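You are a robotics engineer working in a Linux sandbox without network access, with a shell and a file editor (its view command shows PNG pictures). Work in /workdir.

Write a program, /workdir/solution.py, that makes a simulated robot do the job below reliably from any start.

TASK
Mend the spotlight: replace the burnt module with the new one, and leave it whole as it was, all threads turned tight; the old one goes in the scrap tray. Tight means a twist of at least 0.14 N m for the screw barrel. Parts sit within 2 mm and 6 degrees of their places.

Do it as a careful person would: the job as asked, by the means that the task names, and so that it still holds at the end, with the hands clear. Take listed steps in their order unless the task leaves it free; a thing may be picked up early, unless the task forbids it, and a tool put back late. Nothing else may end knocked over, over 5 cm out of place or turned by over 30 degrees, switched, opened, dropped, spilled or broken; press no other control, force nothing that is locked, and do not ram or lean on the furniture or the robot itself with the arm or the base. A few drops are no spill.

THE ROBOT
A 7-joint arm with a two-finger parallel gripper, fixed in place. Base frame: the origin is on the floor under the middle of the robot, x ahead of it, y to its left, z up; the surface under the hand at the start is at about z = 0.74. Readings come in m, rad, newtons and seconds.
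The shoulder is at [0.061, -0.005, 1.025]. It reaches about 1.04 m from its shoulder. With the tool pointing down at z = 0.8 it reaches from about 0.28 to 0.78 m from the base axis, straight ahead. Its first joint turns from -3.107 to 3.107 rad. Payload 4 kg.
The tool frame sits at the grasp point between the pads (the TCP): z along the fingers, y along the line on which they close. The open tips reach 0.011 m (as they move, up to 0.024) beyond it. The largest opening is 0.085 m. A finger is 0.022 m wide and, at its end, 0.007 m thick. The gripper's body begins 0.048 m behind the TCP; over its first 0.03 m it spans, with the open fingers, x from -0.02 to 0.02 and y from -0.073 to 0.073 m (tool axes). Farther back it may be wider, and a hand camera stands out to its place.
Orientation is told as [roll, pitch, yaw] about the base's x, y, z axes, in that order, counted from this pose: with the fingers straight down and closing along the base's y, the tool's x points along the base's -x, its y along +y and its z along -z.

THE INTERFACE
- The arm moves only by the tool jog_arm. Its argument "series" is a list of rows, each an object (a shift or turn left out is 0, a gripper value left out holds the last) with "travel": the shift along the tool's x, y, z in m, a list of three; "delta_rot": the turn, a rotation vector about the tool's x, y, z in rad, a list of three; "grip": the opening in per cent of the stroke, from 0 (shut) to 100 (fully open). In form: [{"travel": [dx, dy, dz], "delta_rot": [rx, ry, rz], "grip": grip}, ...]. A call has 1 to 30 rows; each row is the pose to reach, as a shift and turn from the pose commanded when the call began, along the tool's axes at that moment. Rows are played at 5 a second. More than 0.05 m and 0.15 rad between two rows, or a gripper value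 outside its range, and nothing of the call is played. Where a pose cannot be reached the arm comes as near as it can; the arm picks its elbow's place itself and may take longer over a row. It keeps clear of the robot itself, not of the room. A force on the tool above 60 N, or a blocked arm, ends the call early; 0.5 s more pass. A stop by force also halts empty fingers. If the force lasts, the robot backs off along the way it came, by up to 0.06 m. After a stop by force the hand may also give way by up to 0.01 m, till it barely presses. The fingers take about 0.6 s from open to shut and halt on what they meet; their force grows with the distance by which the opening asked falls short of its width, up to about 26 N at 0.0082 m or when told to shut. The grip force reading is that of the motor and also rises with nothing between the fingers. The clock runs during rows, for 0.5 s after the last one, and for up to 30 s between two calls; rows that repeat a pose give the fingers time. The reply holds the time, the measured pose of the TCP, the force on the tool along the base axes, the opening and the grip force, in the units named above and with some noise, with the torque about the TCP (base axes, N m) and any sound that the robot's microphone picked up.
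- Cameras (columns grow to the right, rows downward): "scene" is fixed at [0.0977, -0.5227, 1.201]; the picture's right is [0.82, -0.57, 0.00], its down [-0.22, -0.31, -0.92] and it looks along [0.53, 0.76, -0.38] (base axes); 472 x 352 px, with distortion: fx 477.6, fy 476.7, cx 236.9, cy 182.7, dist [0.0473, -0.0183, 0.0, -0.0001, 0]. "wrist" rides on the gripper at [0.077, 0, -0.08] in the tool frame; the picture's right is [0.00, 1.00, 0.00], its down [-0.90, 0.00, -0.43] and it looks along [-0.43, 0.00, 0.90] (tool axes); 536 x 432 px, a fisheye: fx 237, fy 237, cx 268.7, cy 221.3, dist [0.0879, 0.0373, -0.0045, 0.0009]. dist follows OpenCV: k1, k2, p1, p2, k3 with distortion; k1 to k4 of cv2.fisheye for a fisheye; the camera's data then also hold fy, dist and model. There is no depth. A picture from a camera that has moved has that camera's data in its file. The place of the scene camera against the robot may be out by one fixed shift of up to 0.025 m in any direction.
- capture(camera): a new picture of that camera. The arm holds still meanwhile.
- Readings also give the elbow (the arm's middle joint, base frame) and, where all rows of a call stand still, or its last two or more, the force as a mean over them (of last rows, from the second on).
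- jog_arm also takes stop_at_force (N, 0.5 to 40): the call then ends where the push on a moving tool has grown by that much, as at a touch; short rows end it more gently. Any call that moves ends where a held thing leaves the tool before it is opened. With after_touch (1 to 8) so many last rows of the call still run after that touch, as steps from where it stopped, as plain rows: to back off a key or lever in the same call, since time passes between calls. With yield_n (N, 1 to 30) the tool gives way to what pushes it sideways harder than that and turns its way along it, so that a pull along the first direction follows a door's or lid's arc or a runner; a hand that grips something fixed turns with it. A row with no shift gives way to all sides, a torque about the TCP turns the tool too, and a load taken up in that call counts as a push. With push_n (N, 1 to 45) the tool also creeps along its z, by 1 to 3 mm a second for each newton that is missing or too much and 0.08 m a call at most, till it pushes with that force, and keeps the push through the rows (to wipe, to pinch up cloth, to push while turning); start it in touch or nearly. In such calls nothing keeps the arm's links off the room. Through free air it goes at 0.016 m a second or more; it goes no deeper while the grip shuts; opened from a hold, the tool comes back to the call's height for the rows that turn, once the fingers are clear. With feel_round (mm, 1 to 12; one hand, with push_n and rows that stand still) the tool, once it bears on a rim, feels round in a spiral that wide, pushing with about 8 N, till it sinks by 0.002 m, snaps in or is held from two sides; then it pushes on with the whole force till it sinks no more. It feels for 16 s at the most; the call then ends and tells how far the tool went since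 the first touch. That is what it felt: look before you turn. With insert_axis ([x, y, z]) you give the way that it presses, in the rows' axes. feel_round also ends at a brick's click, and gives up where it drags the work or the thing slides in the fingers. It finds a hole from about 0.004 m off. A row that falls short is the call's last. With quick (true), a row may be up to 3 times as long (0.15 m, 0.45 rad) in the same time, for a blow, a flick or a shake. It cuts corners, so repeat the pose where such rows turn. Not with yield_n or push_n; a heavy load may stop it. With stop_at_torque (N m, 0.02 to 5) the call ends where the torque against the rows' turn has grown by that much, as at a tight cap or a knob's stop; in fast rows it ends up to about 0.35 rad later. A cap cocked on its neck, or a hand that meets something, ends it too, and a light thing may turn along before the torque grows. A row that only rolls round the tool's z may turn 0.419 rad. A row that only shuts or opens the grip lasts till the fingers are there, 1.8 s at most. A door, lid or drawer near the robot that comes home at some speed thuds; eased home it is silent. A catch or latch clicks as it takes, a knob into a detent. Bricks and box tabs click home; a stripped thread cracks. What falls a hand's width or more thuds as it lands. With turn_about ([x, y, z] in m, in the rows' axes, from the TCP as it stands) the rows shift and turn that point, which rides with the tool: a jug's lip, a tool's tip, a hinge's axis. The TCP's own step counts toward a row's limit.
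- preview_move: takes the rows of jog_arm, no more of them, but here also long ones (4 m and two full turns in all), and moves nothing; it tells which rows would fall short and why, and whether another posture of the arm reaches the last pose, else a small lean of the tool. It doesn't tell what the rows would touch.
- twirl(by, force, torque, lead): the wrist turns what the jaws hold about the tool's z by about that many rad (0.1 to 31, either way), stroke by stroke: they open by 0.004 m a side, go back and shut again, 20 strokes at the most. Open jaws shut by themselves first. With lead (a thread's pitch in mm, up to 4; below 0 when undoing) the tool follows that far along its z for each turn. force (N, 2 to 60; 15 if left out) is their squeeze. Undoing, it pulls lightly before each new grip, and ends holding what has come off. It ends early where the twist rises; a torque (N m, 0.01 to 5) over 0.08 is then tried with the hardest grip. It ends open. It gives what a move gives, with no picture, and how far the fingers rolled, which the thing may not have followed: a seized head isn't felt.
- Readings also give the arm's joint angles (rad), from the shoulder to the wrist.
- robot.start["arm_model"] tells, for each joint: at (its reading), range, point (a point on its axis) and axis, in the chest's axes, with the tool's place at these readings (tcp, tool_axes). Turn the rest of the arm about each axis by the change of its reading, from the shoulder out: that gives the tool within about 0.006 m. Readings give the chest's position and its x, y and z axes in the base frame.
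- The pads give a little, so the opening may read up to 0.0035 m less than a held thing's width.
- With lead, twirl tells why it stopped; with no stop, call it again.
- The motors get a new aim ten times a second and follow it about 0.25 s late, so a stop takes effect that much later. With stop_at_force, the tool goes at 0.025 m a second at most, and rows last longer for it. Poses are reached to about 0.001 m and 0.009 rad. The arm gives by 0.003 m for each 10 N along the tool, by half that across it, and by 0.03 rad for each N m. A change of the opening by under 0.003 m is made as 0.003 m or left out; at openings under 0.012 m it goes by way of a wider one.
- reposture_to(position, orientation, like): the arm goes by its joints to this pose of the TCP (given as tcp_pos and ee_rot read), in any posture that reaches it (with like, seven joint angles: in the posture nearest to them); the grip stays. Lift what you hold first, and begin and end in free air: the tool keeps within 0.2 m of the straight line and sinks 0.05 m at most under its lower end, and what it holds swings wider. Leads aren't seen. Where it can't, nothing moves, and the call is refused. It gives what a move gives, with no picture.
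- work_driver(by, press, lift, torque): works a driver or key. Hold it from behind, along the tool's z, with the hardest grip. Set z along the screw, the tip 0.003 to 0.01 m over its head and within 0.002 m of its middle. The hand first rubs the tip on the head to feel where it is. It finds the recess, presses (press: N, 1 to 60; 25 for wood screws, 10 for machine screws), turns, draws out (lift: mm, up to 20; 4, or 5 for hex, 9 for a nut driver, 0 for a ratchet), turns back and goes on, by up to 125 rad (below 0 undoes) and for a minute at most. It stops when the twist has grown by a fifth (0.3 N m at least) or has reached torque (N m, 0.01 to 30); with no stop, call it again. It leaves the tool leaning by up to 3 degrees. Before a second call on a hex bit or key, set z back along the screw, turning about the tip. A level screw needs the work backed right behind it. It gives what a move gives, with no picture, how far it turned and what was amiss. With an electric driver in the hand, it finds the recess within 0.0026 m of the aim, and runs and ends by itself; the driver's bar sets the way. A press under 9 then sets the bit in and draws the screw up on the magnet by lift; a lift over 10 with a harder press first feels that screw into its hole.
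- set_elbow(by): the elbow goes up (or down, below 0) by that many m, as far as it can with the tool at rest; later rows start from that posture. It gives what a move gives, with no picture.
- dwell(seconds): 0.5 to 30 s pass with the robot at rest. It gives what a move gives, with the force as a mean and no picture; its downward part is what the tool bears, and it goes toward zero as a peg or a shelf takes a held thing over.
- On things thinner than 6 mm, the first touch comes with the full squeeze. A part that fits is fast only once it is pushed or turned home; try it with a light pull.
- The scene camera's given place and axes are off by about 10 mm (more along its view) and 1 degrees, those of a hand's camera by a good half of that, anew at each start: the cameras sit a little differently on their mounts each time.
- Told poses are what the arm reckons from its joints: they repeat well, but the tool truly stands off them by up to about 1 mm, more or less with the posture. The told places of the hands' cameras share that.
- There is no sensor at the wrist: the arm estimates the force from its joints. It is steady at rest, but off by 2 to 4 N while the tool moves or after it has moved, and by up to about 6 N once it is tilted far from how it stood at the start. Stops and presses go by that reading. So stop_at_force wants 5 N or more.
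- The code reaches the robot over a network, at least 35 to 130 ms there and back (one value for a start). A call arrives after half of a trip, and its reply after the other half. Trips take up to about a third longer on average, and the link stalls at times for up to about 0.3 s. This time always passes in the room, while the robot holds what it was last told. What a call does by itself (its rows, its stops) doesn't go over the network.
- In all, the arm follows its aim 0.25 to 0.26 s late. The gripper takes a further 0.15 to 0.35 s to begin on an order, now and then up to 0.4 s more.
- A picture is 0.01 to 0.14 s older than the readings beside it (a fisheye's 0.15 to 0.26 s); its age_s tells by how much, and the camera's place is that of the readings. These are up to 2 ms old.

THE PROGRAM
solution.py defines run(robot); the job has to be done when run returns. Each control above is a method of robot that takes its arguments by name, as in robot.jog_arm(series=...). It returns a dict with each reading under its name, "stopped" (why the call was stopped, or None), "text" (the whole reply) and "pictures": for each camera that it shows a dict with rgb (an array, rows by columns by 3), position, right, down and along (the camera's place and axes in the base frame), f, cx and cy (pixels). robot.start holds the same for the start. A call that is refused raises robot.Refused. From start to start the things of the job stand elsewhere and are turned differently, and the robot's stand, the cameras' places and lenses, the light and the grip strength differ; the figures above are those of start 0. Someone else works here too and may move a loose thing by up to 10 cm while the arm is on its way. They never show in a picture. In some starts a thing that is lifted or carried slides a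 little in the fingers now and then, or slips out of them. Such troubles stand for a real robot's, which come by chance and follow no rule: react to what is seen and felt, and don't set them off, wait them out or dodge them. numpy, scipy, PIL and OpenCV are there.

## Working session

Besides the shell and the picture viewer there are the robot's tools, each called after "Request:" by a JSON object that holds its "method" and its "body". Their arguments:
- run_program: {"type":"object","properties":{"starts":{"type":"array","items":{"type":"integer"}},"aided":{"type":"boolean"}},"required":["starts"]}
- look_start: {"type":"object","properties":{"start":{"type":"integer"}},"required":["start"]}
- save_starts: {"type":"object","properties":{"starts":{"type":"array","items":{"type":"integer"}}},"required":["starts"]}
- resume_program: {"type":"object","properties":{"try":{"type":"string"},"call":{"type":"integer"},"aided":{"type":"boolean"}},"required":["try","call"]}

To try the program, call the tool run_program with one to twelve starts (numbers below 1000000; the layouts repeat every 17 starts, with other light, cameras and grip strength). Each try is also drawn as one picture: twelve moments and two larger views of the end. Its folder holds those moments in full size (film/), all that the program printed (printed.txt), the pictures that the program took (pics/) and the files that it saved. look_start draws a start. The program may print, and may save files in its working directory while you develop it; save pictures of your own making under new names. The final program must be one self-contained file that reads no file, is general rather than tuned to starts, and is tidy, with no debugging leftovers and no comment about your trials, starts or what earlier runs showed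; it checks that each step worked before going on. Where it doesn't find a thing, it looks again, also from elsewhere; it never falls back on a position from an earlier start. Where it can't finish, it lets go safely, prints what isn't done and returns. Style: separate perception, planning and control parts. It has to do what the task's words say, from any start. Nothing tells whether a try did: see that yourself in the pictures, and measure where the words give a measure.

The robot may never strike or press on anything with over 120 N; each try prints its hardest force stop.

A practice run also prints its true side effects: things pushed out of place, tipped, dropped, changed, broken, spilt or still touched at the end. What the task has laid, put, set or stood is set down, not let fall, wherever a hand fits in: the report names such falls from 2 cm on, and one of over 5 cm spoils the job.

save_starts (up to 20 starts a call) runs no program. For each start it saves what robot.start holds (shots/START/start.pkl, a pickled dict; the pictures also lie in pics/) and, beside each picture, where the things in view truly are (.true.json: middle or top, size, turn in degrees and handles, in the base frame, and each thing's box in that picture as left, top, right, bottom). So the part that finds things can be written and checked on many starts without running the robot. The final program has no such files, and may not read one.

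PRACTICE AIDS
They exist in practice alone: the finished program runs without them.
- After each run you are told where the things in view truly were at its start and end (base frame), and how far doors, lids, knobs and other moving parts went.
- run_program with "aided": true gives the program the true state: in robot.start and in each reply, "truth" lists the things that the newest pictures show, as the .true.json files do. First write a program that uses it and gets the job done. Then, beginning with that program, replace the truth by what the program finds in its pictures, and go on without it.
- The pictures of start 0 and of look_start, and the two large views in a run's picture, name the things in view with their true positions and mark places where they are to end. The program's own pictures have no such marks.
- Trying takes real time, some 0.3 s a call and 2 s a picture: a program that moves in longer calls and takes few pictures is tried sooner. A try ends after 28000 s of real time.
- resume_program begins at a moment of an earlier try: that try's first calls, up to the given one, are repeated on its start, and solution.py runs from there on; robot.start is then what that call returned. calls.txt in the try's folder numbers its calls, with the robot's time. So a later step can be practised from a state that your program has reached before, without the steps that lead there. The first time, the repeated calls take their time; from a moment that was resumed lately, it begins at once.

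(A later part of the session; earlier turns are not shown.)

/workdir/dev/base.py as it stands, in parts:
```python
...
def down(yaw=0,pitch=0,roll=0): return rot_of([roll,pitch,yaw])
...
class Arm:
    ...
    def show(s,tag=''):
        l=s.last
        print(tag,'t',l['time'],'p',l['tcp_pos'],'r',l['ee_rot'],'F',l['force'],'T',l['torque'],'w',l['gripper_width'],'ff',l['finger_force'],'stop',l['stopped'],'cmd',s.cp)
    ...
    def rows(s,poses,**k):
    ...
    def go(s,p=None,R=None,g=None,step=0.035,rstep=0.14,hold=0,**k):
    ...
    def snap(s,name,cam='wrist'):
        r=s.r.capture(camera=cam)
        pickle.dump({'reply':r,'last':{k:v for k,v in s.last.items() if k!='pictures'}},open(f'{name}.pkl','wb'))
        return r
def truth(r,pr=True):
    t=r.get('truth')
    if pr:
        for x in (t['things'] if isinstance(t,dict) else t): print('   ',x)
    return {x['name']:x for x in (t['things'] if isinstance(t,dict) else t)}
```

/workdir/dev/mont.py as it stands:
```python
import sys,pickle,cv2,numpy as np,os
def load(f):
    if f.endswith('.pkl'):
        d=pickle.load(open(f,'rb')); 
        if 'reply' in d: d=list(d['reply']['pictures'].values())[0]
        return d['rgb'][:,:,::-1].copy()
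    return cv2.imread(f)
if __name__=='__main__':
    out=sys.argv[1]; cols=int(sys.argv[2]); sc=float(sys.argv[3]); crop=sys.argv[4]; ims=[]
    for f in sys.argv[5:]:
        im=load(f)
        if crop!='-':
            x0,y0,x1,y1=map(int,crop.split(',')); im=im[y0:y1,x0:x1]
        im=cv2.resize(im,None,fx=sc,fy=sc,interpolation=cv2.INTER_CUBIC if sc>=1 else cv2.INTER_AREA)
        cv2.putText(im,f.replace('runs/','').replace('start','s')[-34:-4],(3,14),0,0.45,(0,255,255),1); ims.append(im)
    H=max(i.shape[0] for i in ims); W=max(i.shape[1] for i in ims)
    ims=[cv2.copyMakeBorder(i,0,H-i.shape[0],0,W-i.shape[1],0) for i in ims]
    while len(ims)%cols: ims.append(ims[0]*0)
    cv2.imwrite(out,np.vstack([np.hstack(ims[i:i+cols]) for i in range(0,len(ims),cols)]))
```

```bash
cd /workdir/runs/003_start0; grep -v -e chest -e elbow -e mean printed.txt | cut -c1-190 | head -70;  python3 ../../dev/mont.py ../../v/a.png 3 1 - a.pkl b.pkl c.pkl s0.pkl s3.pkl s7.pkl
```

```text
    {'name': 'module', 'centre': [0.602, 0.33, 0.759], 'size': [0.038, 0.028, 0.003], 'yaw': -90.0, 'tilt': 0, 'foot_top_z': [0.758, 0.761]}
    {'name': 'frosted lens', 'centre': [0.642, 0.13, 0.852], 'size': [0.047, 0.047, 0.013], 'yaw': -90.0, 'tilt': 0, 'foot_top_z': [0.845, 0.858]}
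    {'name': 'screw barrel', 'centre': [0.642, 0.13, 0.829], 'size': [0.058, 0.058, 0.066], 'yaw': -90.0, 'tilt': 0, 'foot_top_z': [0.796, 0.862]}
    {'name': 'scrap tray', 'top': [0.549, -0.117, 0.744], 'size': [0.124, 0.094], 'yaw': -114.0}
    {'name': 'spotlight body', 'centre': [0.642, 0.13, 0.784], 'size': [0.062, 0.062, 0.076], 'yaw': -90.0, 'tilt': 0, 'foot_top_z': [0.746, 0.822]}
 t 3.4 p [0.6426, 0.1294, 0.9222] r [0.0, -0.001, 0.0] F [1.3, -3.0, -0.7] T [0.47, 0.13, 0.1] w 0.0853 ff 0.0 stop None cmd [0.642 0.13  0.92 ]
 t 5.8 p [0.6421, 0.1295, 0.8406] r [0.0, -0.001, 0.0] F [0.2, -4.9, -1.5] T [0.74, 0.05, 0.11] w 0.0853 ff 0.1 stop None cmd [0.642 0.13  0.84 ]
 t 7.6 p [0.6421, 0.1295, 0.8405] r [0.0, -0.001, 0.0] F [0.3, -5.0, -1.5] T [0.76, 0.05, 0.1] w 0.0639 ff 0.0 stop None cmd [0.642 0.13  0.84 ]
 t 9.3 p [0.6421, 0.13, 0.8407] r [-0.002, -0.001, 0.001] F [0.0, -4.3, -1.8] T [0.71, -0.04, 0.06] w 0.0585 ff 25.1 stop None cmd [0.642 0.13  0.84 ]
time: 34.0
tcp_pos: [0.6426, 0.13, 0.8409]
ee_rot: [-0.005, 0.002, -0.103]
force: [0.4, -4.4, -2.1]
torque: [0.68, -0.08, 0.1]
gripper_width: 0.0724
finger_force: 0.0
joint angles: [0.049, 0.901, -0.36, 1.183, 0.318, 1.117, 2.616]
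fingers rolled: -2.007
strokes: 2
{'name': 'screw barrel', 'centre': [0.642, 0.13, 0.83], 'size': [0.058, 0.058, 0.066], 'yaw': 25.0, 'tilt': 0, 'foot_top_z': [0.797, 0.863]} {'name': 'spotlight body', 'centre': [0.642, 0.13
time: 59.0
tcp_pos: [0.6412, 0.13, 0.842]
ee_rot: [-0.009, -0.004, -0.206]
force: [1.1, -2.7, -2.2]
torque: [0.42, 0.19, 0.12]
gripper_width: 0.0724
finger_force: 0.1
joint angles: [0.037, 0.899, -0.389, 1.192, 0.347, 1.115, 2.491]
fingers rolled: -2.007
strokes: 2
{'name': 'screw barrel', 'centre': [0.642, 0.13, 0.83], 'size': [0.058, 0.058, 0.066], 'yaw': 138.0, 'tilt': 0, 'foot_top_z': [0.797, 0.863]} {'name': 'spotlight body', 'centre': [0.642, 0.1
time: 84.2
tcp_pos: [0.6415, 0.1305, 0.8436]
ee_rot: [-0.007, -0.01, -0.314]
force: [1.2, -2.2, -1.6]
torque: [0.45, 0.08, -0.01]
gripper_width: 0.0724
finger_force: 0.1
joint angles: [0.03, 0.897, -0.407, 1.197, 0.365, 1.112, 2.368]
fingers rolled: -2.007
strokes: 3
{'name': 'screw barrel', 'centre': [0.641, 0.131, 0.831], 'size': [0.058, 0.058, 0.066], 'yaw': -107.0, 'tilt': 0, 'foot_top_z': [0.798, 0.864]} {'name': 'spotlight body', 'centre': [0.641, 
time: 109.4
tcp_pos: [0.6417, 0.1298, 0.8441]
ee_rot: [0.005, -0.018, -0.431]
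force: [0.9, -4.8, -0.1]
torque: [0.69, 0.14, 0.09]
gripper_width: 0.0724
finger_force: 0.1
joint angles: [0.019, 0.89, -0.419, 1.215, 0.372, 1.093, 2.246]
fingers rolled: -2.007
strokes: 3
{'name': 'screw barrel', 'centre': [0.642, 0.13, 0.831], 'size': [0.058, 0.058, 0.066], 'yaw': 7.0, 'tilt': 0, 'foot_top_z': [0.798, 0.864]} {'name': 'spotlight body', 'centre': [0.642, 0.13
time: 137.0
tcp_pos: [0.6419, 0.1298, 0.8466]
ee_rot: [0.011, -0.012, -0.543]
force: [-0.9, -2.4, -1.5]
torque: [0.36, -0.13, 0.2]
gripper_width: 0.0724
finger_force: 0.1
joint angles: [0.014, 0.89, -0.424, 1.21, 0.37, 1.101, 2.14]
fingers rolled: -2.007
strokes: 3
{'name': 'screw barrel', 'centre': [0.642, 0.13, 0.831], 'size': [0.058, 0.058, 0.066], 'yaw': 123.0, 'tilt': 0, 'foot_top_z': [0.798, 0.864]} {'name': 'spotlight body', 'centre': [0.642, 0.
time: 165.0
tcp_pos: [0.6425, 0.1297, 0.848]
ee_rot: [0.011, -0.012, -0.656]
force: [1.4, -4.0, -0.8]
torque: [0.66, 0.13, 0.05]
gripper_width: 0.0724
```

View /workdir/v/a.png

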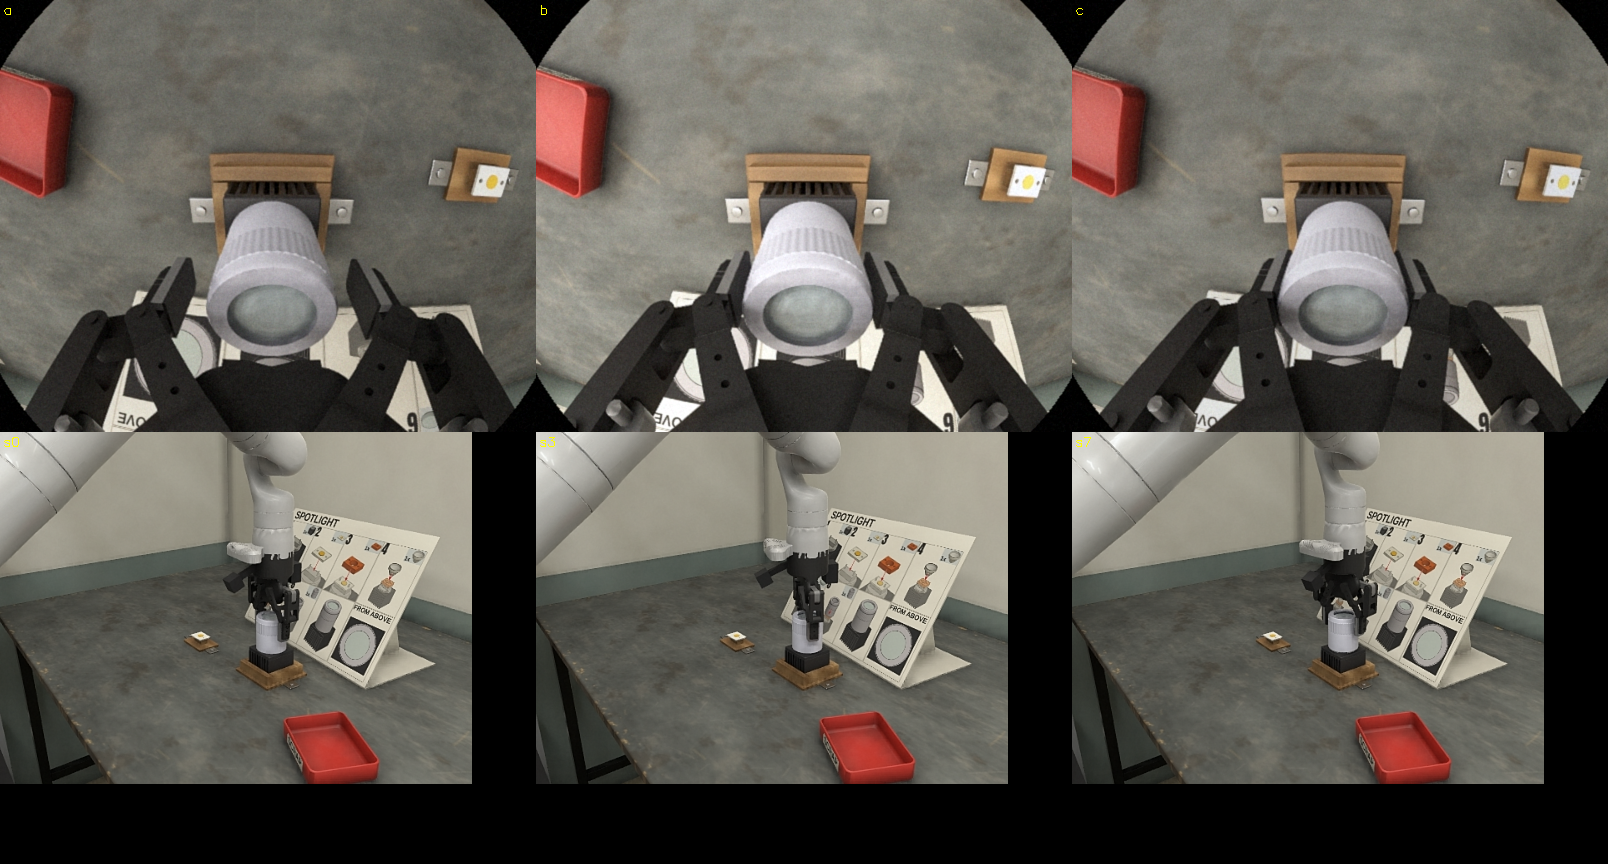

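```bash
cd /workdir; cat > dev/e2.py <<'E'
def tr(a,name,cam='scene',names=None):
    T=truth(a.snap(name,cam),False)
    for n,t in T.items():
        if n not in ('scrap tray','leaflet') and (names is None or n in names): print('     ',n,t['centre'],t['size'],t['yaw'],t['tilt'],t['foot_top_z'])
    return T
def run(robot):
    a=Arm(robot)
    T=truth(robot.start)
    c=np.array(T['screw barrel']['centre']); m=np.array(T['module']['centre'])
    a.go([c[0],c[1],0.92],down(0)); a.show()
    a.go([c[0],c[1],0.84],down(0),step=0.02,g=82); a.show()
    for i in range(12):
        a.go([c[0],c[1],0.84])
        a.rows([([c[0],c[1],0.84],down(-np.pi*k/8),None) for k in range(1,9)]); a.show('back')
        a.go(g=0); a.show('shut')
        a.rows([([c[0],c[1],0.84+0.00075*k/22],down(-np.pi+np.pi*k/22),None) for k in range(1,23)]); a.show('turn')
        print([l for l in a.last['text'].split('\n') if 'sound' in l or 'heard' in l])
        a.go(g=82); a.show('open')
        tr(a,f's{i}',names=['screw barrel','spotlight body'])
E
cat dev/base.py dev/e2.py > solution.py
```

```text
(no output)
```

Request:
{"method": "run_program", "body": {"starts": [0], "aided": true}}

```text
start 0: the program ran to its end; ended at 155 s after 74 calls; force stops 0; side effects: none; picture: runs/004_start0/film.png
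truly, at the start (base frame, m): module middle [0.602, 0.33, 0.759], turned -90.0 degrees; frosted lens middle [0.642, 0.13, 0.852], turned -90.0 degrees; screw barrel middle [0.642, 0.13, 0.829], turned -90.0 degrees; scrap tray top [0.549, -0.117, 0.744], turned -114.0 degrees; spotlight body middle [0.642, 0.13, 0.784], turned -90.0 degrees
truly, at the end (base frame, m): module middle [0.602, 0.33, 0.759], turned -90.0 degrees; frosted lens middle [0.642, 0.13, 0.852], turned -89.0 degrees; screw barrel middle [0.642, 0.13, 0.834], turned -88.0 degrees; scrap tray top [0.549, -0.117, 0.744], turned -114.0 degrees; spotlight body middle [0.642, 0.13, 0.784], turned -89.0 degrees; leaflet middle [0.851, 0.18, 0.873], turned -94.0 degrees; scrap tray middle [0.549, -0.117, 0.755], turned -114.0 degrees
0 [0.801, 0.867]
      spotlight body [0.642, 0.13, 0.784] [0.062, 0.062, 0.076] -89.0 0 [0.746, 0.822]
back t 122.1 p [0.6418, 0.1295, 0.84] r [-0.002, -0.001, 3.136] F [0.4, -3.4, -1.0] T [0.48, 0.01, 0.1] w 0.0704 ff 0.0 stop None cmd [0.642 0.13  0.84 ]
shut t 123.8 p [0.642, 0.1297, 0.8404] r [0.0, -0.001, 3.136] F [0.5, -3.3, -2.2] T [0.43, -0.01, 0.07] w 0.0585 ff 25.6 stop None cmd [0.642 0.13  0.84 ]
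turn t 128.8 p [0.6426, 0.1294, 0.8412] r [0.0, 0.0, -0.001] F [1.8, -4.2, -1.8] T [0.65, 0.28, -0.02] w 0.0585 ff 26.2 stop None cmd [0.642  0.13   0.8407]
[]
open t 130.1 p [0.6424, 0.1297, 0.8412] r [0.0, 0.0, -0.001] F [1.7, -4.3, -1.8] T [0.66, 0.26, -0.02] w 0.0704 ff 0.0 stop None cmd [0.642  0.13   0.8407]
      screw barrel [0.642, 0.13, 0.834] [0.058, 0.058, 0.066] -88.0 0 [0.801, 0.867]
      spotlight body [0.642, 0.13, 0.784] [0.062, 0.062, 0.076] -89.0 0 [0.746, 0.822]
back t 134.6 p [0.6417, 0.13, 0.8405] r [0.0, 0.0, 3.14] F [1.2, -2.3, 0.1] T [0.35, 0.13, 0.12] w 0.0704 ff 0.1 stop None cmd [0.642 0.13  0.84 ]
shut t 136.5 p [0.6415, 0.1298, 0.8398] r [0.002, 0.0, 3.14] F [2.0, -1.9, 0.6] T [0.38, 0.26, 0.15] w 0.0585 ff 25.9 stop None cmd [0.642 0.13  0.84 ]
turn t 141.5 p [0.6423, 0.1291, 0.8413] r [-0.002, -0.002, -0.003] F [1.3, -3.8, 0.3] T [0.75, 0.19, -0.03] w 0.0585 ff 25.7 stop None cmd [0.642  0.13   0.8407]
[]
open t 142.7 p [0.6424, 0.1291, 0.8413] r [-0.002, -0.002, -0.003] F [1.3, -3.9, 0.4] T [0.76, 0.2, -0.04] w 0.0704 ff 0.0 stop None cmd [0.642  0.13   0.8407]
      screw barrel [0.642, 0.13, 0.834] [0.058, 0.058, 0.066] 92.0 0 [0.801, 0.867]
      spotlight body [0.642, 0.13, 0.784] [0.062, 0.062, 0.076] -89.0 0 [0.746, 0.822]
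back t 147.2 p [0.6416, 0.1298, 0.8408] r [0.0, -0.002, 3.14] F [1.1, -3.5, -0.1] T [0.62, 0.17, 0.0] w 0.0704 ff 0.0 stop None cmd [0.642 0.13  0.84 ]
shut t 148.9 p [0.642, 0.1296, 0.8405] r [0.002, -0.002, -3.142] F [1.5, -3.7, -0.1] T [0.7, 0.24, 0.1] w 0.0585 ff 25.6 stop None cmd [0.642 0.13  0.84 ]
turn t 153.9 p [0.6421, 0.1294, 0.8412] r [-0.002, -0.002, 0.005] F [0.2, -5.0, -2.6] T [0.75, -0.04, 0.12] w 0.0585 ff 25.7 stop None cmd [0.642  0.13   0.8407]
[]
open t 155.1 p [0.6422, 0.1294, 0.8414] r [-0.002, -0.002, 0.003] F [0.2, -5.3, -2.6] T [0.75, -0.04, 0.1] w 0.0704 ff 0.2 stop None cmd [0.642  0.13   0.8407]
      screw barrel [0.642, 0.13, 0.834] [0.058, 0.058, 0.066] -88.0 0 [0.801, 0.867]
      spotlight body [0.642, 0.13, 0.784] [0.062, 0.062, 0.076] -89.0 0 [0.746, 0.822]
```

```bash
cd /workdir/runs/004_start0; cut -c1-190 printed.txt
```

```text
    {'name': 'module', 'centre': [0.602, 0.33, 0.759], 'size': [0.038, 0.028, 0.003], 'yaw': -90.0, 'tilt': 0, 'foot_top_z': [0.758, 0.761]}
    {'name': 'frosted lens', 'centre': [0.642, 0.13, 0.852], 'size': [0.047, 0.047, 0.013], 'yaw': -90.0, 'tilt': 0, 'foot_top_z': [0.845, 0.858]}
    {'name': 'screw barrel', 'centre': [0.642, 0.13, 0.829], 'size': [0.058, 0.058, 0.066], 'yaw': -90.0, 'tilt': 0, 'foot_top_z': [0.796, 0.862]}
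    {'name': 'scrap tray', 'top': [0.549, -0.117, 0.744], 'size': [0.124, 0.094], 'yaw': -114.0}
    {'name': 'spotlight body', 'centre': [0.642, 0.13, 0.784], 'size': [0.062, 0.062, 0.076], 'yaw': -90.0, 'tilt': 0, 'foot_top_z': [0.746, 0.822]}
 t 3.4 p [0.6426, 0.1294, 0.9222] r [0.0, -0.001, 0.0] F [1.3, -3.0, -0.7] T [0.47, 0.13, 0.1] w 0.0853 ff 0.0 stop None cmd [0.642 0.13  0.92 ]
 t 5.8 p [0.6423, 0.1296, 0.8407] r [0.0, -0.001, 0.0] F [0.2, -4.6, -0.9] T [0.73, 0.05, 0.11] w 0.07 ff 0.1 stop None cmd [0.642 0.13  0.84 ]
back t 9.9 p [0.6424, 0.13, 0.8407] r [-0.002, 0.0, 3.14] F [0.5, -2.6, -0.3] T [0.41, 0.05, 0.14] w 0.0704 ff 0.0 stop None cmd [0.642 0.13  0.84 ]
shut t 11.6 p [0.642, 0.1299, 0.8405] r [-0.004, 0.0, 3.142] F [-0.1, -3.2, -0.6] T [0.49, 0.01, 0.0] w 0.0585 ff 25.8 stop None cmd [0.642 0.13  0.84 ]
turn t 16.6 p [0.6428, 0.1296, 0.841] r [-0.005, 0.003, 0.004] F [2.7, -4.0, -0.5] T [0.42, 0.06, 0.22] w 0.0585 ff 25.6 stop None cmd [0.642  0.13   0.8407]
[]
open t 17.9 p [0.6413, 0.1297, 0.8408] r [0.0, 0.002, -0.003] F [0.6, -4.0, -1.0] T [0.66, 0.08, 0.05] w 0.0704 ff 0.0 stop None cmd [0.642  0.13   0.8407]
      screw barrel [0.642, 0.13, 0.83] [0.058, 0.058, 0.066] 90.0 0 [0.797, 0.863]
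      spotlight body [0.642, 0.13, 0.784] [0.062, 0.062, 0.076] -90.0 0 [0.746, 0.822]
back t 22.2 p [0.6419, 0.1299, 0.84] r [-0.002, 0.003, 3.134] F [-0.2, -2.5, 0.5] T [0.33, 0.04, 0.18] w 0.0704 ff 0.1 stop None cmd [0.642 0.13  0.84 ]
shut t 24.1 p [0.6418, 0.1295, 0.8405] r [-0.001, 0.002, 3.138] F [1.2, -4.5, 0.3] T [0.75, 0.22, 0.02] w 0.0585 ff 25.4 stop None cmd [0.642 0.13  0.84 ]
turn t 29.2 p [0.6421, 0.1297, 0.841] r [-0.003, -0.002, 0.0] F [1.1, -2.0, -0.4] T [0.46, 0.23, 0.13] w 0.0585 ff 25.7 stop None cmd [0.642  0.13   0.8407]
[]
open t 30.4 p [0.6421, 0.1296, 0.841] r [-0.003, -0.002, -0.002] F [0.8, -2.4, -0.4] T [0.41, 0.18, 0.11] w 0.0704 ff 0.1 stop None cmd [0.642  0.13   0.8407]
      screw barrel [0.642, 0.13, 0.831] [0.058, 0.058, 0.066] -90.0 0 [0.798, 0.864]
      spotlight body [0.642, 0.13, 0.784] [0.062, 0.062, 0.076] -89.0 0 [0.746, 0.822]
back t 34.9 p [0.6418, 0.1298, 0.8409] r [-0.002, -0.002, 3.14] F [2.3, -1.7, -1.0] T [0.27, 0.3, 0.21] w 0.0704 ff 0.1 stop None cmd [0.642 0.13  0.84 ]
shut t 37.0 p [0.6418, 0.1298, 0.8405] r [0.0, -0.002, 3.14] F [2.2, -2.8, 0.4] T [0.49, 0.33, 0.24] w 0.0585 ff 25.9 stop None cmd [0.642 0.13  0.84 ]
turn t 42.0 p [0.6422, 0.1297, 0.8411] r [-0.002, -0.002, -0.002] F [1.0, -0.9, -2.2] T [0.18, 0.13, 0.19] w 0.0585 ff 25.6 stop None cmd [0.642  0.13   0.8407]
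[]
open t 43.2 p [0.6423, 0.1297, 0.8411] r [-0.002, -0.002, 0.0] F [1.0, -1.5, -2.1] T [0.18, 0.13, 0.18] w 0.0704 ff 0.1 stop None cmd [0.642  0.13   0.8407]
      screw barrel [0.642, 0.13, 0.831] [0.058, 0.058, 0.066] 90.0 0 [0.798, 0.864]
      spotlight body [0.642, 0.13, 0.784] [0.062, 0.062, 0.076] -89.0 0 [0.746, 0.822]
back t 47.6 p [0.642, 0.13, 0.8404] r [0.002, 0.0, 3.135] F [1.3, -2.0, -2.1] T [0.35, 0.29, 0.01] w 0.0704 ff 0.0 stop None cmd [0.642 0.13  0.84 ]
shut t 49.4 p [0.6418, 0.1299, 0.84] r [0.003, -0.002, 3.138] F [1.0, -2.1, -2.0] T [0.34, 0.19, 0.13] w 0.0585 ff 25.6 stop None cmd [0.642 0.13  0.84 ]
turn t 54.4 p [0.6423, 0.1297, 0.8406] r [0.0, -0.004, -0.002] F [1.0, -2.3, -1.0] T [0.51, 0.21, 0.09] w 0.0585 ff 25.5 stop None cmd [0.642  0.13   0.8407]
[]
open t 55.6 p [0.6423, 0.1297, 0.8407] r [0.0, -0.004, -0.003] F [1.1, -2.8, -0.9] T [0.51, 0.23, 0.05] w 0.0704 ff 0.1 stop None cmd [0.642  0.13   0.8407]
      screw barrel [0.642, 0.13, 0.832] [0.058, 0.058, 0.066] -90.0 0 [0.799, 0.865]
      spotlight body [0.642, 0.13, 0.784] [0.062, 0.062, 0.076] -89.0 0 [0.746, 0.822]
back t 60.0 p [0.6418, 0.1295, 0.8399] r [0.002, -0.002, 3.138] F [1.4, -2.5, -2.5] T [0.49, 0.24, 0.1] w 0.0704 ff 0.1 stop None cmd [0.642 0.13  0.84 ]
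shut t 61.8 p [0.6417, 0.1297, 0.8404] r [0.002, -0.002, 3.14] F [1.3, -1.2, -2.6] T [0.35, 0.17, 0.16] w 0.0585 ff 26.0 stop None cmd [0.642 0.13  0.84 ]
turn t 66.8 p [0.6424, 0.1294, 0.8411] r [0.0, -0.002, 0.004] F [2.9, -3.0, -0.8] T [0.35, 0.3, 0.05] w 0.0585 ff 25.8 stop None cmd [0.642  0.13   0.8407]
[]
open t 67.8 p [0.6424, 0.1294, 0.8411] r [0.0, -0.002, 0.002] F [2.0, -3.1, -0.8] T [0.34, 0.32, 0.02] w 0.0704 ff 0.2 stop None cmd [0.642  0.13   0.8407]
      screw barrel [0.641, 0.13, 0.833] [0.058, 0.058, 0.066] 91.0 0 [0.8, 0.866]
      spotlight body [0.641, 0.13, 0.784] [0.062, 0.062, 0.076] -90.0 0 [0.746, 0.822]
back t 72.4 p [0.6416, 0.1297, 0.8401] r [0.0, 0.0, -3.14] F [1.2, -3.4, -3.0] T [0.49, 0.23, 0.18] w 0.0704 ff 0.0 stop None cmd [0.642 0.13  0.84 ]
shut t 74.1 p [0.6417, 0.1294, 0.8403] r [0.0, 0.0, -3.14] F [1.1, -3.7, -2.7] T [0.58, 0.21, 0.18] w 0.0585 ff 25.5 stop None cmd [0.642 0.13  0.84 ]
turn t 79.1 p [0.6421, 0.1296, 0.8408] r [-0.002, -0.002, 0.003] F [1.2, -2.6, -1.3] T [0.41, 0.08, 0.15] w 0.0585 ff 25.6 stop None cmd [0.642  0.13   0.8407]
[]
open t 80.3 p [0.6421, 0.1294, 0.8408] r [-0.002, -0.002, 0.002] F [1.4, -2.7, -1.2] T [0.41, 0.12, 0.15] w 0.0704 ff 0.1 stop None cmd [0.642  0.13   0.8407]
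      screw barrel [0.642, 0.13, 0.834] [0.058, 0.058, 0.066] -89.0 0 [0.801, 0.867]
      spotlight body [0.642, 0.13, 0.784] [0.062, 0.062, 0.076] -89.0 0 [0.746, 0.822]
back t 84.8 p [0.6415, 0.1297, 0.84] r [-0.002, -0.002, 3.138] F [0.4, -3.2, -1.9] T [0.6, -0.04, 0.15] w 0.0704 ff 0.1 stop None cmd [0.642 0.13  0.84 ]
shut t 86.5 p [0.642, 0.1291, 0.8406] r [0.0, -0.002, 3.14] F [1.1, -3.2, -1.2] T [0.62, -0.01, 0.14] w 0.0585 ff 25.5 stop None cmd [0.642 0.13  0.84 ]
turn t 91.5 p [0.6424, 0.1292, 0.841] r [0.002, 0.0, 0.0] F [1.5, -3.6, -2.4] T [0.57, 0.17, 0.0] w 0.0585 ff 25.7 stop None cmd [0.642  0.13   0.8407]
[]
open t 92.7 p [0.6421, 0.1293, 0.8407] r [0.0, 0.0, 0.0] F [1.1, -4.0, -2.0] T [0.59, 0.1, 0.06] w 0.0704 ff 0.0 stop None cmd [0.642  0.13   0.8407]
      screw barrel [0.642, 0.13, 0.834] [0.058, 0.058, 0.066] 91.0 0 [0.801, 0.867]
      spotlight body [0.642, 0.13, 0.784] [0.062, 0.062, 0.076] -89.0 0 [0.746, 0.822]
back t 97.1 p [0.6419, 0.1301, 0.8398] r [-0.002, 0.0, 3.135] F [-0.1, -2.7, -2.2] T [0.43, -0.14, 0.06] w 0.0704 ff 0.1 stop None cmd [0.642 0.13  0.84 ]
shut t 98.9 p [0.6423, 0.1301, 0.8403] r [0.0, 0.0, 3.136] F [0.3, -2.7, -1.9] T [0.51, 0.02, 0.04] w 0.0585 ff 25.6 stop None cmd [0.642 0.13  0.84 ]
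turn t 103.9 p [0.642, 0.1292, 0.8412] r [-0.003, -0.002, 0.002] F [2.0, -4.1, -1.7] T [0.74, 0.22, 0.13] w 0.0585 ff 25.6 stop None cmd [0.642  0.13   0.8407]
[]
open t 105.0 p [0.642, 0.1292, 0.8413] r [-0.003, -0.002, 0.0] F [2.1, -4.2, -1.7] T [0.73, 0.22, 0.12] w 0.0704 ff 0.1 stop None cmd [0.642  0.13   0.8407]
      screw barrel [0.642, 0.13, 0.834] [0.058, 0.058, 0.066] -89.0 0 [0.801, 0.867]
      spotlight body [0.642, 0.13, 0.784] [0.062, 0.062, 0.076] -89.0 0 [0.746, 0.822]
back t 109.4 p [0.642, 0.1299, 0.8403] r [-0.002, 0.002, 3.14] F [2.3, -2.3, -0.7] T [0.43, 0.2, 0.22] w 0.0704 ff 0.0 stop None cmd [0.642 0.13  0.84 ]
shut t 111.3 p [0.642, 0.1295, 0.8404] r [-0.002, 0.002, -3.142] F [2.3, -2.0, -0.7] T [0.42, 0.15, 0.2] w 0.0585 ff 25.5 stop None cmd [0.642 0.13  0.84 ]
turn t 116.3 p [0.642, 0.1297, 0.8413] r [-0.005, -0.002, 0.004] F [1.4, -3.4, -1.3] T [0.48, 0.23, 0.06] w 0.0585 ff 26.0 stop None cmd [0.642  0.13   0.8407]
[]
open t 117.6 p [0.6424, 0.1295, 0.8417] r [-0.005, -0.002, 0.002] F [1.1, -3.7, -1.6] T [0.5, 0.2, 0.0] w 0.0704 ff 0.1 stop None cmd [0.642  0.13   0.8407]
      screw barrel [0.642, 0.13, 0.834] [0.058, 0.058, 0.066] 91.0 0 [0.801, 0.867]
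      spotlight body [0.642, 0.13, 0.784] [0.062, 0.062, 0.076] -89.0 0 [0.746, 0.822]
back t 122.1 p [0.6418, 0.1295, 0.84] r [-0.002, -0.001, 3.136] F [0.4, -3.4, -1.0] T [0.48, 0.01, 0.1] w 0.0704 ff 0.0 stop None cmd [0.642 0.13  0.84 ]
shut t 123.8 p [0.642, 0.1297, 0.8404] r [0.0, -0.001, 3.136] F [0.5, -3.3, -2.2] T [0.43, -0.01, 0.07] w 0.0585 ff 25.6 stop None cmd [0.642 0.13  0.84 ]
turn t 128.8 p [0.6426, 0.1294, 0.8412] r [0.0, 0.0, -0.001] F [1.8, -4.2, -1.8] T [0.65, 0.28, -0.02] w 0.0585 ff 26.2 stop None cmd [0.642  0.13   0.8407]
[]
open t 130.1 p [0.6424, 0.1297, 0.8412] r [0.0, 0.0, -0.001] F [1.7, -4.3, -1.8] T [0.66, 0.26, -0.02] w 0.0704 ff 0.0 stop None cmd [0.642  0.13   0.8407]
      screw barrel [0.642, 0.13, 0.834] [0.058, 0.058, 0.066] -88.0 0 [0.801, 0.867]
      spotlight body [0.642, 0.13, 0.784] [0.062, 0.062, 0.076] -89.0 0 [0.746, 0.822]
back t 134.6 p [0.6417, 0.13, 0.8405] r [0.0, 0.0, 3.14] F [1.2, -2.3, 0.1] T [0.35, 0.13, 0.12] w 0.0704 ff 0.1 stop None cmd [0.642 0.13  0.84 ]
shut t 136.5 p [0.6415, 0.1298, 0.8398] r [0.002, 0.0, 3.14] F [2.0, -1.9, 0.6] T [0.38, 0.26, 0.15] w 0.0585 ff 25.9 stop None cmd [0.642 0.13  0.84 ]
turn t 141.5 p [0.6423, 0.1291, 0.8413] r [-0.002, -0.002, -0.003] F [1.3, -3.8, 0.3] T [0.75, 0.19, -0.03] w 0.0585 ff 25.7 stop None cmd [0.642  0.13   0.8407]
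[]
open t 142.7 p [0.6424, 0.1291, 0.8413] r [-0.002, -0.002, -0.003] F [1.3, -3.9, 0.4] T [0.76, 0.2, -0.04] w 0.0704 ff 0.0 stop None cmd [0.642  0.13   0.8407]
      screw barrel [0.642, 0.13, 0.834] [0.058, 0.058, 0.066] 92.0 0 [0.801, 0.867]
      spotlight body [0.642, 0.13, 0.784] [0.062, 0.062, 0.076] -89.0 0 [0.746, 0.822]
back t 147.2 p [0.6416, 0.1298, 0.8408] r [0.0, -0.002, 3.14] F [1.1, -3.5, -0.1] T [0.62, 0.17, 0.0] w 0.0704 ff 0.0 stop None cmd [0.642 0.13  0.84 ]
shut t 148.9 p [0.642, 0.1296, 0.8405] r [0.002, -0.002, -3.142] F [1.5, -3.7, -0.1] T [0.7, 0.24, 0.1] w 0.0585 ff 25.6 stop None cmd [0.642 0.13  0.84 ]
turn t 153.9 p [0.6421, 0.1294, 0.8412] r [-0.002, -0.002, 0.005] F [0.2, -5.0, -2.6] T [0.75, -0.04, 0.12] w 0.0585 ff 25.7 stop None cmd [0.642  0.13   0.8407]
[]
open t 155.1 p [0.6422, 0.1294, 0.8414] r [-0.002, -0.002, 0.003] F [0.2, -5.3, -2.6] T [0.75, -0.04, 0.1] w 0.0704 ff 0.2 stop None cmd [0.642  0.13   0.8407]
      screw barrel [0.642, 0.13, 0.834] [0.058, 0.058, 0.066] -88.0 0 [0.801, 0.867]
      spotlight body [0.642, 0.13, 0.784] [0.062, 0.062, 0.076] -89.0 0 [0.746, 0.822]
```

```bash
cd /workdir; cat >> dev/base.py <<'E'
def tr(a,name,cam='scene',names=None):
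    T=truth(a.snap(name,cam),False)
    for n,t in T.items():
        if n not in ('scrap tray','leaflet') and (names is None or n in names): print('     ',n,t['centre'],t['size'],t['yaw'],t['tilt'],t['foot_top_z'])
    return T
def views(a,c,top,name):
    a.go([c[0],c[1],0.95],down(0),g=100)
    a.go([c[0],c[1],top+0.03],down(0)); tr(a,name+'0','wrist')
    a.go([c[0]+0.06,c[1],top+0.02],down(0)); a.snap(name+'1')
    a.go([c[0],c[1],top+0.04],down(0));
    a.go([c[0]-0.01,c[1],top+0.025],down(0,-0.7)); a.snap(name+'2')
    a.go([c[0],c[1],top+0.04],down(0));
    a.go([c[0],c[1],top+0.03],down(-np.pi/2)); a.snap(name+'3')
    a.go([c[0],c[1]+0.01,top+0.025],down(-np.pi/2,-0.7)); a.snap(name+'4')
    a.go([c[0],c[1],top+0.04],down(-np.pi/2))
    a.go([c[0],c[1],top+0.04],down(0)); tr(a,name+'5')
E
cat > dev/e2.py <<'E'
def run(robot):
    a=Arm(robot)
    c=np.array([0.642,0.13])
    a.go([c[0],c[1],0.845],down(0)); a.go(g=0); a.show()
    a.go([c[0],c[1],0.855],step=0.002); a.show(); tr(a,'s0')
    a.go([c[0],c[1],0.93],step=0.01); a.show(); tr(a,'s1')
    a.go([0.5,0.13,0.93]); a.go([0.5,0.13,0.80]); a.show()
    a.go([0.5,0.13,0.775],step=0.002,stop_at_force=5); a.show(); print(a.last['text']); tr(a,'s2')
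    a.go(g=100); a.go([0.5,0.13,0.93],down(0))
    views(a,c,0.858,'v')
E
cat dev/base.py dev/e2.py > solution.py
```

```text
(no output)
```

Request:
{"method": "resume_program", "body": {"try": "004_start0", "call": 74, "aided": true}}

```text
start 0: the program ran to its end; ended at 190 s after 28 calls; force stops 0; side effects: none; picture: runs/005_start0/film.png
truly, at the start (base frame, m): module middle [0.602, 0.33, 0.759], turned -90.0 degrees; frosted lens middle [0.642, 0.13, 0.852], turned -90.0 degrees; screw barrel middle [0.642, 0.13, 0.829], turned -90.0 degrees; scrap tray top [0.549, -0.117, 0.744], turned -114.0 degrees; spotlight body middle [0.642, 0.13, 0.784], turned -90.0 degrees
truly, at the end (base frame, m): module middle [0.602, 0.33, 0.759], turned -90.0 degrees; reflector cup middle [0.642, 0.13, 0.834], turned -89.0 degrees; frosted lens middle [0.642, 0.13, 0.852], turned -89.0 degrees; module clamp middle [0.642, 0.13, 0.821], turned -89.0 degrees; screw barrel middle [0.499, 0.131, 0.773], turned -85.0 degrees; burnt module middle [0.642, 0.13, 0.814], turned -89.0 degrees; scrap tray top [0.549, -0.117, 0.744], turned -114.0 degrees; spotlight body middle [0.642, 0.13, 0.784], turned -89.0 degrees; leaflet middle [0.851, 0.18, 0.873], turned -94.0 degrees; scrap tray middle [0.549, -0.117, 0.755], turned -114.0 degrees
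orce on the tool changed by as much as was asked; the commanded pose now lies on the row's line, as far along as the tool got cmd [0.5    0.1311 0.7895]
time: 167.2
tcp_pos: [0.5, 0.1311, 0.7895]
ee_rot: [0.004, 0.005, -0.005]
force: [1.1, -4.0, 0.6]
torque: [0.59, 0.19, 0.18]
gripper_width: 0.0581
finger_force: 25.0
joint angles: [0.227, 0.696, -0.084, 1.791, 0.08, 0.66, 2.782]
elbow: [0.324, 0.0549, 1.3478]
joints allow a turn about the tool's z of: [6.283, -1.222]
chest position: [0.0002, -0.0001, 1.0248]
chest axes: [[1.0, 0.0, 0.0], [0.0, 1.0, 0.0], [0.0, 0.0, 1.0]]
stopped in row 7: the force on the tool changed by as much as was asked; the commanded pose now lies on the row's line, as far along as the tool got
      module [0.602, 0.33, 0.759] [0.038, 0.028, 0.003] -90.0 0 [0.758, 0.761]
      reflector cup [0.642, 0.13, 0.834] [0.046, 0.046, 0.031] -89.0 0 [0.818, 0.849]
      frosted lens [0.642, 0.13, 0.852] [0.047, 0.047, 0.013] -89.0 0 [0.845, 0.858]
      module clamp [0.642, 0.13, 0.821] [0.038, 0.03, 0.009] -89.0 0 [0.816, 0.825]
      screw barrel [0.499, 0.131, 0.773] [0.058, 0.058, 0.066] -85.0 0 [0.74, 0.806]
      burnt module [0.642, 0.13, 0.814] [0.038, 0.028, 0.003] -89.0 0 [0.813, 0.816]
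      spotlight body [0.642, 0.13, 0.784] [0.062, 0.062, 0.076] -89.0 0 [0.746, 0.822]
      module [0.602, 0.33, 0.759] [0.038, 0.028, 0.003] -90.0 0 [0.758, 0.761]
      reflector cup [0.642, 0.13, 0.834] [0.046, 0.046, 0.031] -89.0 0 [0.818, 0.849]
      frosted lens [0.642, 0.13, 0.852] [0.047, 0.047, 0.013] -89.0 0 [0.845, 0.858]
      module clamp [0.642, 0.13, 0.821] [0.038, 0.03, 0.009] -89.0 0 [0.816, 0.825]
      screw barrel [0.499, 0.131, 0.773] [0.058, 0.058, 0.066] -85.0 0 [0.74, 0.806]
      burnt module [0.642, 0.13, 0.814] [0.038, 0.028, 0.003] -89.0 0 [0.813, 0.816]
      spotlight body [0.642, 0.13, 0.784] [0.062, 0.062, 0.076] -89.0 0 [0.746, 0.822]
      module [0.602, 0.33, 0.759] [0.038, 0.028, 0.003] -90.0 0 [0.758, 0.761]
      reflector cup [0.642, 0.13, 0.834] [0.046, 0.046, 0.031] -89.0 0 [0.818, 0.849]
      frosted lens [0.642, 0.13, 0.852] [0.047, 0.047, 0.013] -89.0 0 [0.845, 0.858]
      module clamp [0.642, 0.13, 0.821] [0.038, 0.03, 0.009] -89.0 0 [0.816, 0.825]
      screw barrel [0.499, 0.131, 0.773] [0.058, 0.058, 0.066] -85.0 0 [0.74, 0.806]
      burnt module [0.642, 0.13, 0.814] [0.038, 0.028, 0.003] -89.0 0 [0.813, 0.816]
      spotlight body [0.642, 0.13, 0.784] [0.062, 0.062, 0.076] -89.0 0 [0.746, 0.822]
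```

```bash
cd /workdir/runs/005*; cut -c1-190 printed.txt | head -30; python3 ../../dev/mont.py ../../v/a.png 3 2 140,110,400,370 v?.pkl
```

```text
 t 157.8 p [0.6416, 0.13, 0.8447] r [0.004, 0.005, -0.005] F [0.5, -4.4, -2.0] T [0.67, 0.15, 0.2] w 0.0585 ff 25.8 stop None cmd [0.642 0.13  0.845]
 t 159.6 p [0.6412, 0.1299, 0.8545] r [0.004, 0.005, -0.005] F [0.5, -3.9, -2.7] T [0.52, 0.12, -0.01] w 0.0585 ff 25.9 stop None cmd [0.642 0.13  0.855]
      module [0.602, 0.33, 0.759] [0.038, 0.028, 0.003] -90.0 0 [0.758, 0.761]
      frosted lens [0.642, 0.13, 0.852] [0.047, 0.047, 0.013] -89.0 0 [0.845, 0.858]
      screw barrel [0.642, 0.13, 0.843] [0.058, 0.058, 0.066] -88.0 0 [0.81, 0.876]
      spotlight body [0.642, 0.13, 0.784] [0.062, 0.062, 0.076] -89.0 0 [0.746, 0.822]
 t 162.0 p [0.6419, 0.1297, 0.9297] r [0.004, 0.003, -0.005] F [0.2, -2.4, -2.9] T [0.42, 0.02, 0.0] w 0.0585 ff 26.0 stop None cmd [0.642 0.13  0.93 ]
      module [0.602, 0.33, 0.759] [0.038, 0.028, 0.003] -90.0 0 [0.758, 0.761]
      reflector cup [0.642, 0.13, 0.834] [0.046, 0.046, 0.031] -89.0 0 [0.818, 0.849]
      frosted lens [0.642, 0.13, 0.852] [0.047, 0.047, 0.013] -89.0 0 [0.845, 0.858]
      module clamp [0.642, 0.13, 0.821] [0.038, 0.03, 0.009] -89.0 0 [0.816, 0.825]
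      screw barrel [0.642, 0.13, 0.918] [0.058, 0.058, 0.066] -88.0 0 [0.885, 0.951]
      burnt module [0.642, 0.13, 0.814] [0.038, 0.028, 0.003] -89.0 0 [0.813, 0.816]
      spotlight body [0.642, 0.13, 0.784] [0.062, 0.062, 0.076] -89.0 0 [0.746, 0.822]
 t 165.2 p [0.4992, 0.1313, 0.8001] r [0.004, 0.003, -0.005] F [1.2, -1.4, -1.4] T [0.24, 0.12, 0.09] w 0.0581 ff 25.7 stop None cmd [0.5  0.13 0.8 ]
 t 167.2 p [0.5, 0.1311, 0.7895] r [0.004, 0.005, -0.005] F [1.1, -4.0, 0.6] T [0.59, 0.19, 0.18] w 0.0581 ff 25.0 stop stopped in row 7: the force on the tool changed by as much as was aske
time: 167.2
tcp_pos: [0.5, 0.1311, 0.7895]
ee_rot: [0.004, 0.005, -0.005]
force: [1.1, -4.0, 0.6]
torque: [0.59, 0.19, 0.18]
gripper_width: 0.0581
finger_force: 25.0
joint angles: [0.227, 0.696, -0.084, 1.791, 0.08, 0.66, 2.782]
elbow: [0.324, 0.0549, 1.3478]
joints allow a turn about the tool's z of: [6.283, -1.222]
chest position: [0.0002, -0.0001, 1.0248]
chest axes: [[1.0, 0.0, 0.0], [0.0, 1.0, 0.0], [0.0, 0.0, 1.0]]
stopped in row 7: the force on the tool changed by as much as was asked; the commanded pose now lies on the row's line, as far along as the tool got
      module [0.602, 0.33, 0.759] [0.038, 0.028, 0.003] -90.0 0 [0.758, 0.761]
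```

View /workdir/v/a.png

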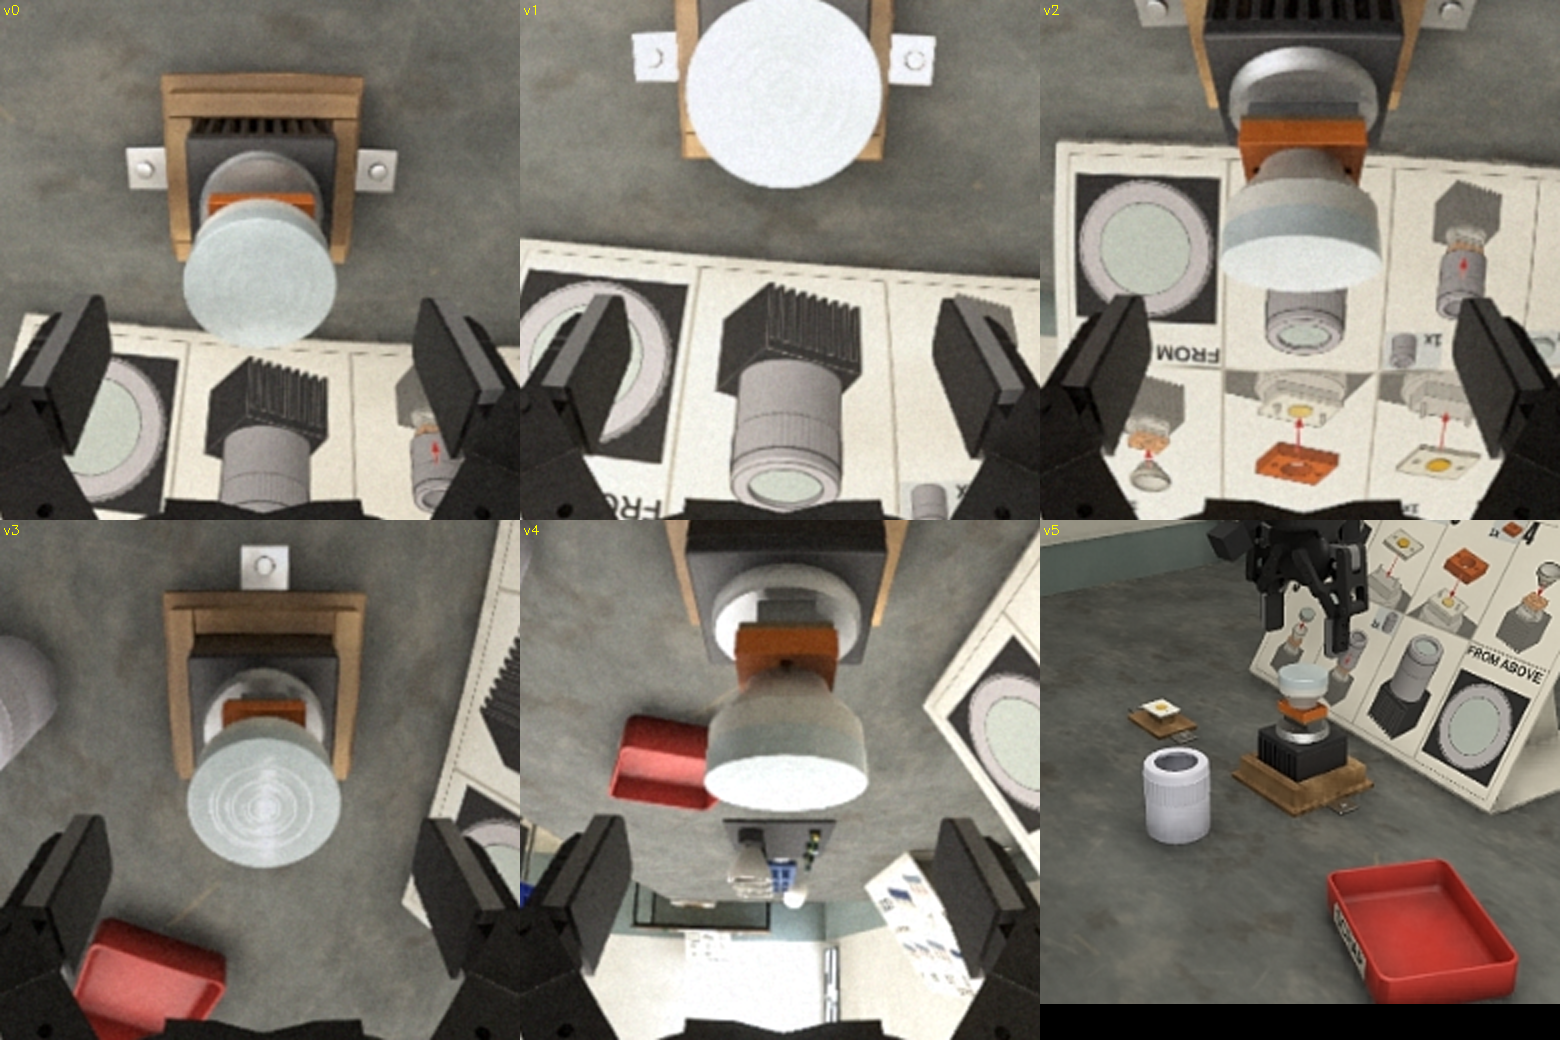

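```bash
cd /workdir; cat >> dev/base.py <<'E'
def tip(w): return 0.011+np.sqrt(0.0575**2-(w/2-0.0055)**2)-0.044
def settle(a,p,R,n=3,tol=0.0003):
    p=np.array(p,float)
    for i in range(n):
        e=p-a.p
        if np.linalg.norm(e)<tol: break
        a.go(a.cp+e); print('   settle',e*1000,(p-a.p)*1000)
def pick(a,c,ztip,w,yaw,name):
    z=ztip+tip(w)
    a.go([c[0],c[1],z+0.03],down(yaw),g=(w+0.012)/0.085*100); a.go([c[0],c[1],z],step=0.01); settle(a,[c[0],c[1],z],None); a.show('at'); a.snap(name+'g0')
    a.go(g=0); a.show('shut'); a.snap(name+'g1')
    a.go([c[0],c[1],z+0.012],step=0.002); a.show('up'); 
    a.go([c[0],c[1],z+0.04],step=0.01); tr(a,name+'g2','wrist')
    return z
def put(a,c,z,w,name):
    a.go([c[0],c[1],a.cp[2]]); a.go([c[0],c[1],z+0.006]); a.snap(name+'p0'); a.show()
    a.go([c[0],c[1],z-0.004],step=0.001,stop_at_force=5); a.show('touch')
    a.go(g=(w+0.012)/0.085*100); a.snap(name+'p1'); a.go([c[0],c[1],z+0.03]); tr(a,name+'p2','wrist')
    a.go([c[0],c[1],0.9],g=100)
E
cat > dev/e2.py <<'E'
def run(robot):
    a=Arm(robot)
    c=np.array([0.642,0.13])
    z=pick(a,c,0.850,0.047,0,'lens'); put(a,[0.5,0.23],z-0.845+0.74,0.047,'lens')
    views(a,c,0.849,'cup')
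    z=pick(a,c,0.838,0.046,0,'cup'); put(a,[0.5,0.33],z-0.818+0.74,0.046,'cup')
    views(a,c,0.825,'clamp')
    z=pick(a,c,0.817,0.030,-np.pi/2,'clamp'); put(a,[0.59,0.24],z-0.816+0.74,0.030,'clamp')
    views(a,c,0.816,'mod')
    z=pick(a,c,0.810,0.028,-np.pi/2,'mod'); put(a,[0.549,-0.117],z-0.810+0.744,0.028,'mod')
    views(a,c,0.816,'body')
E
cat dev/base.py dev/e2.py > solution.py
```

```text
(no output)
```

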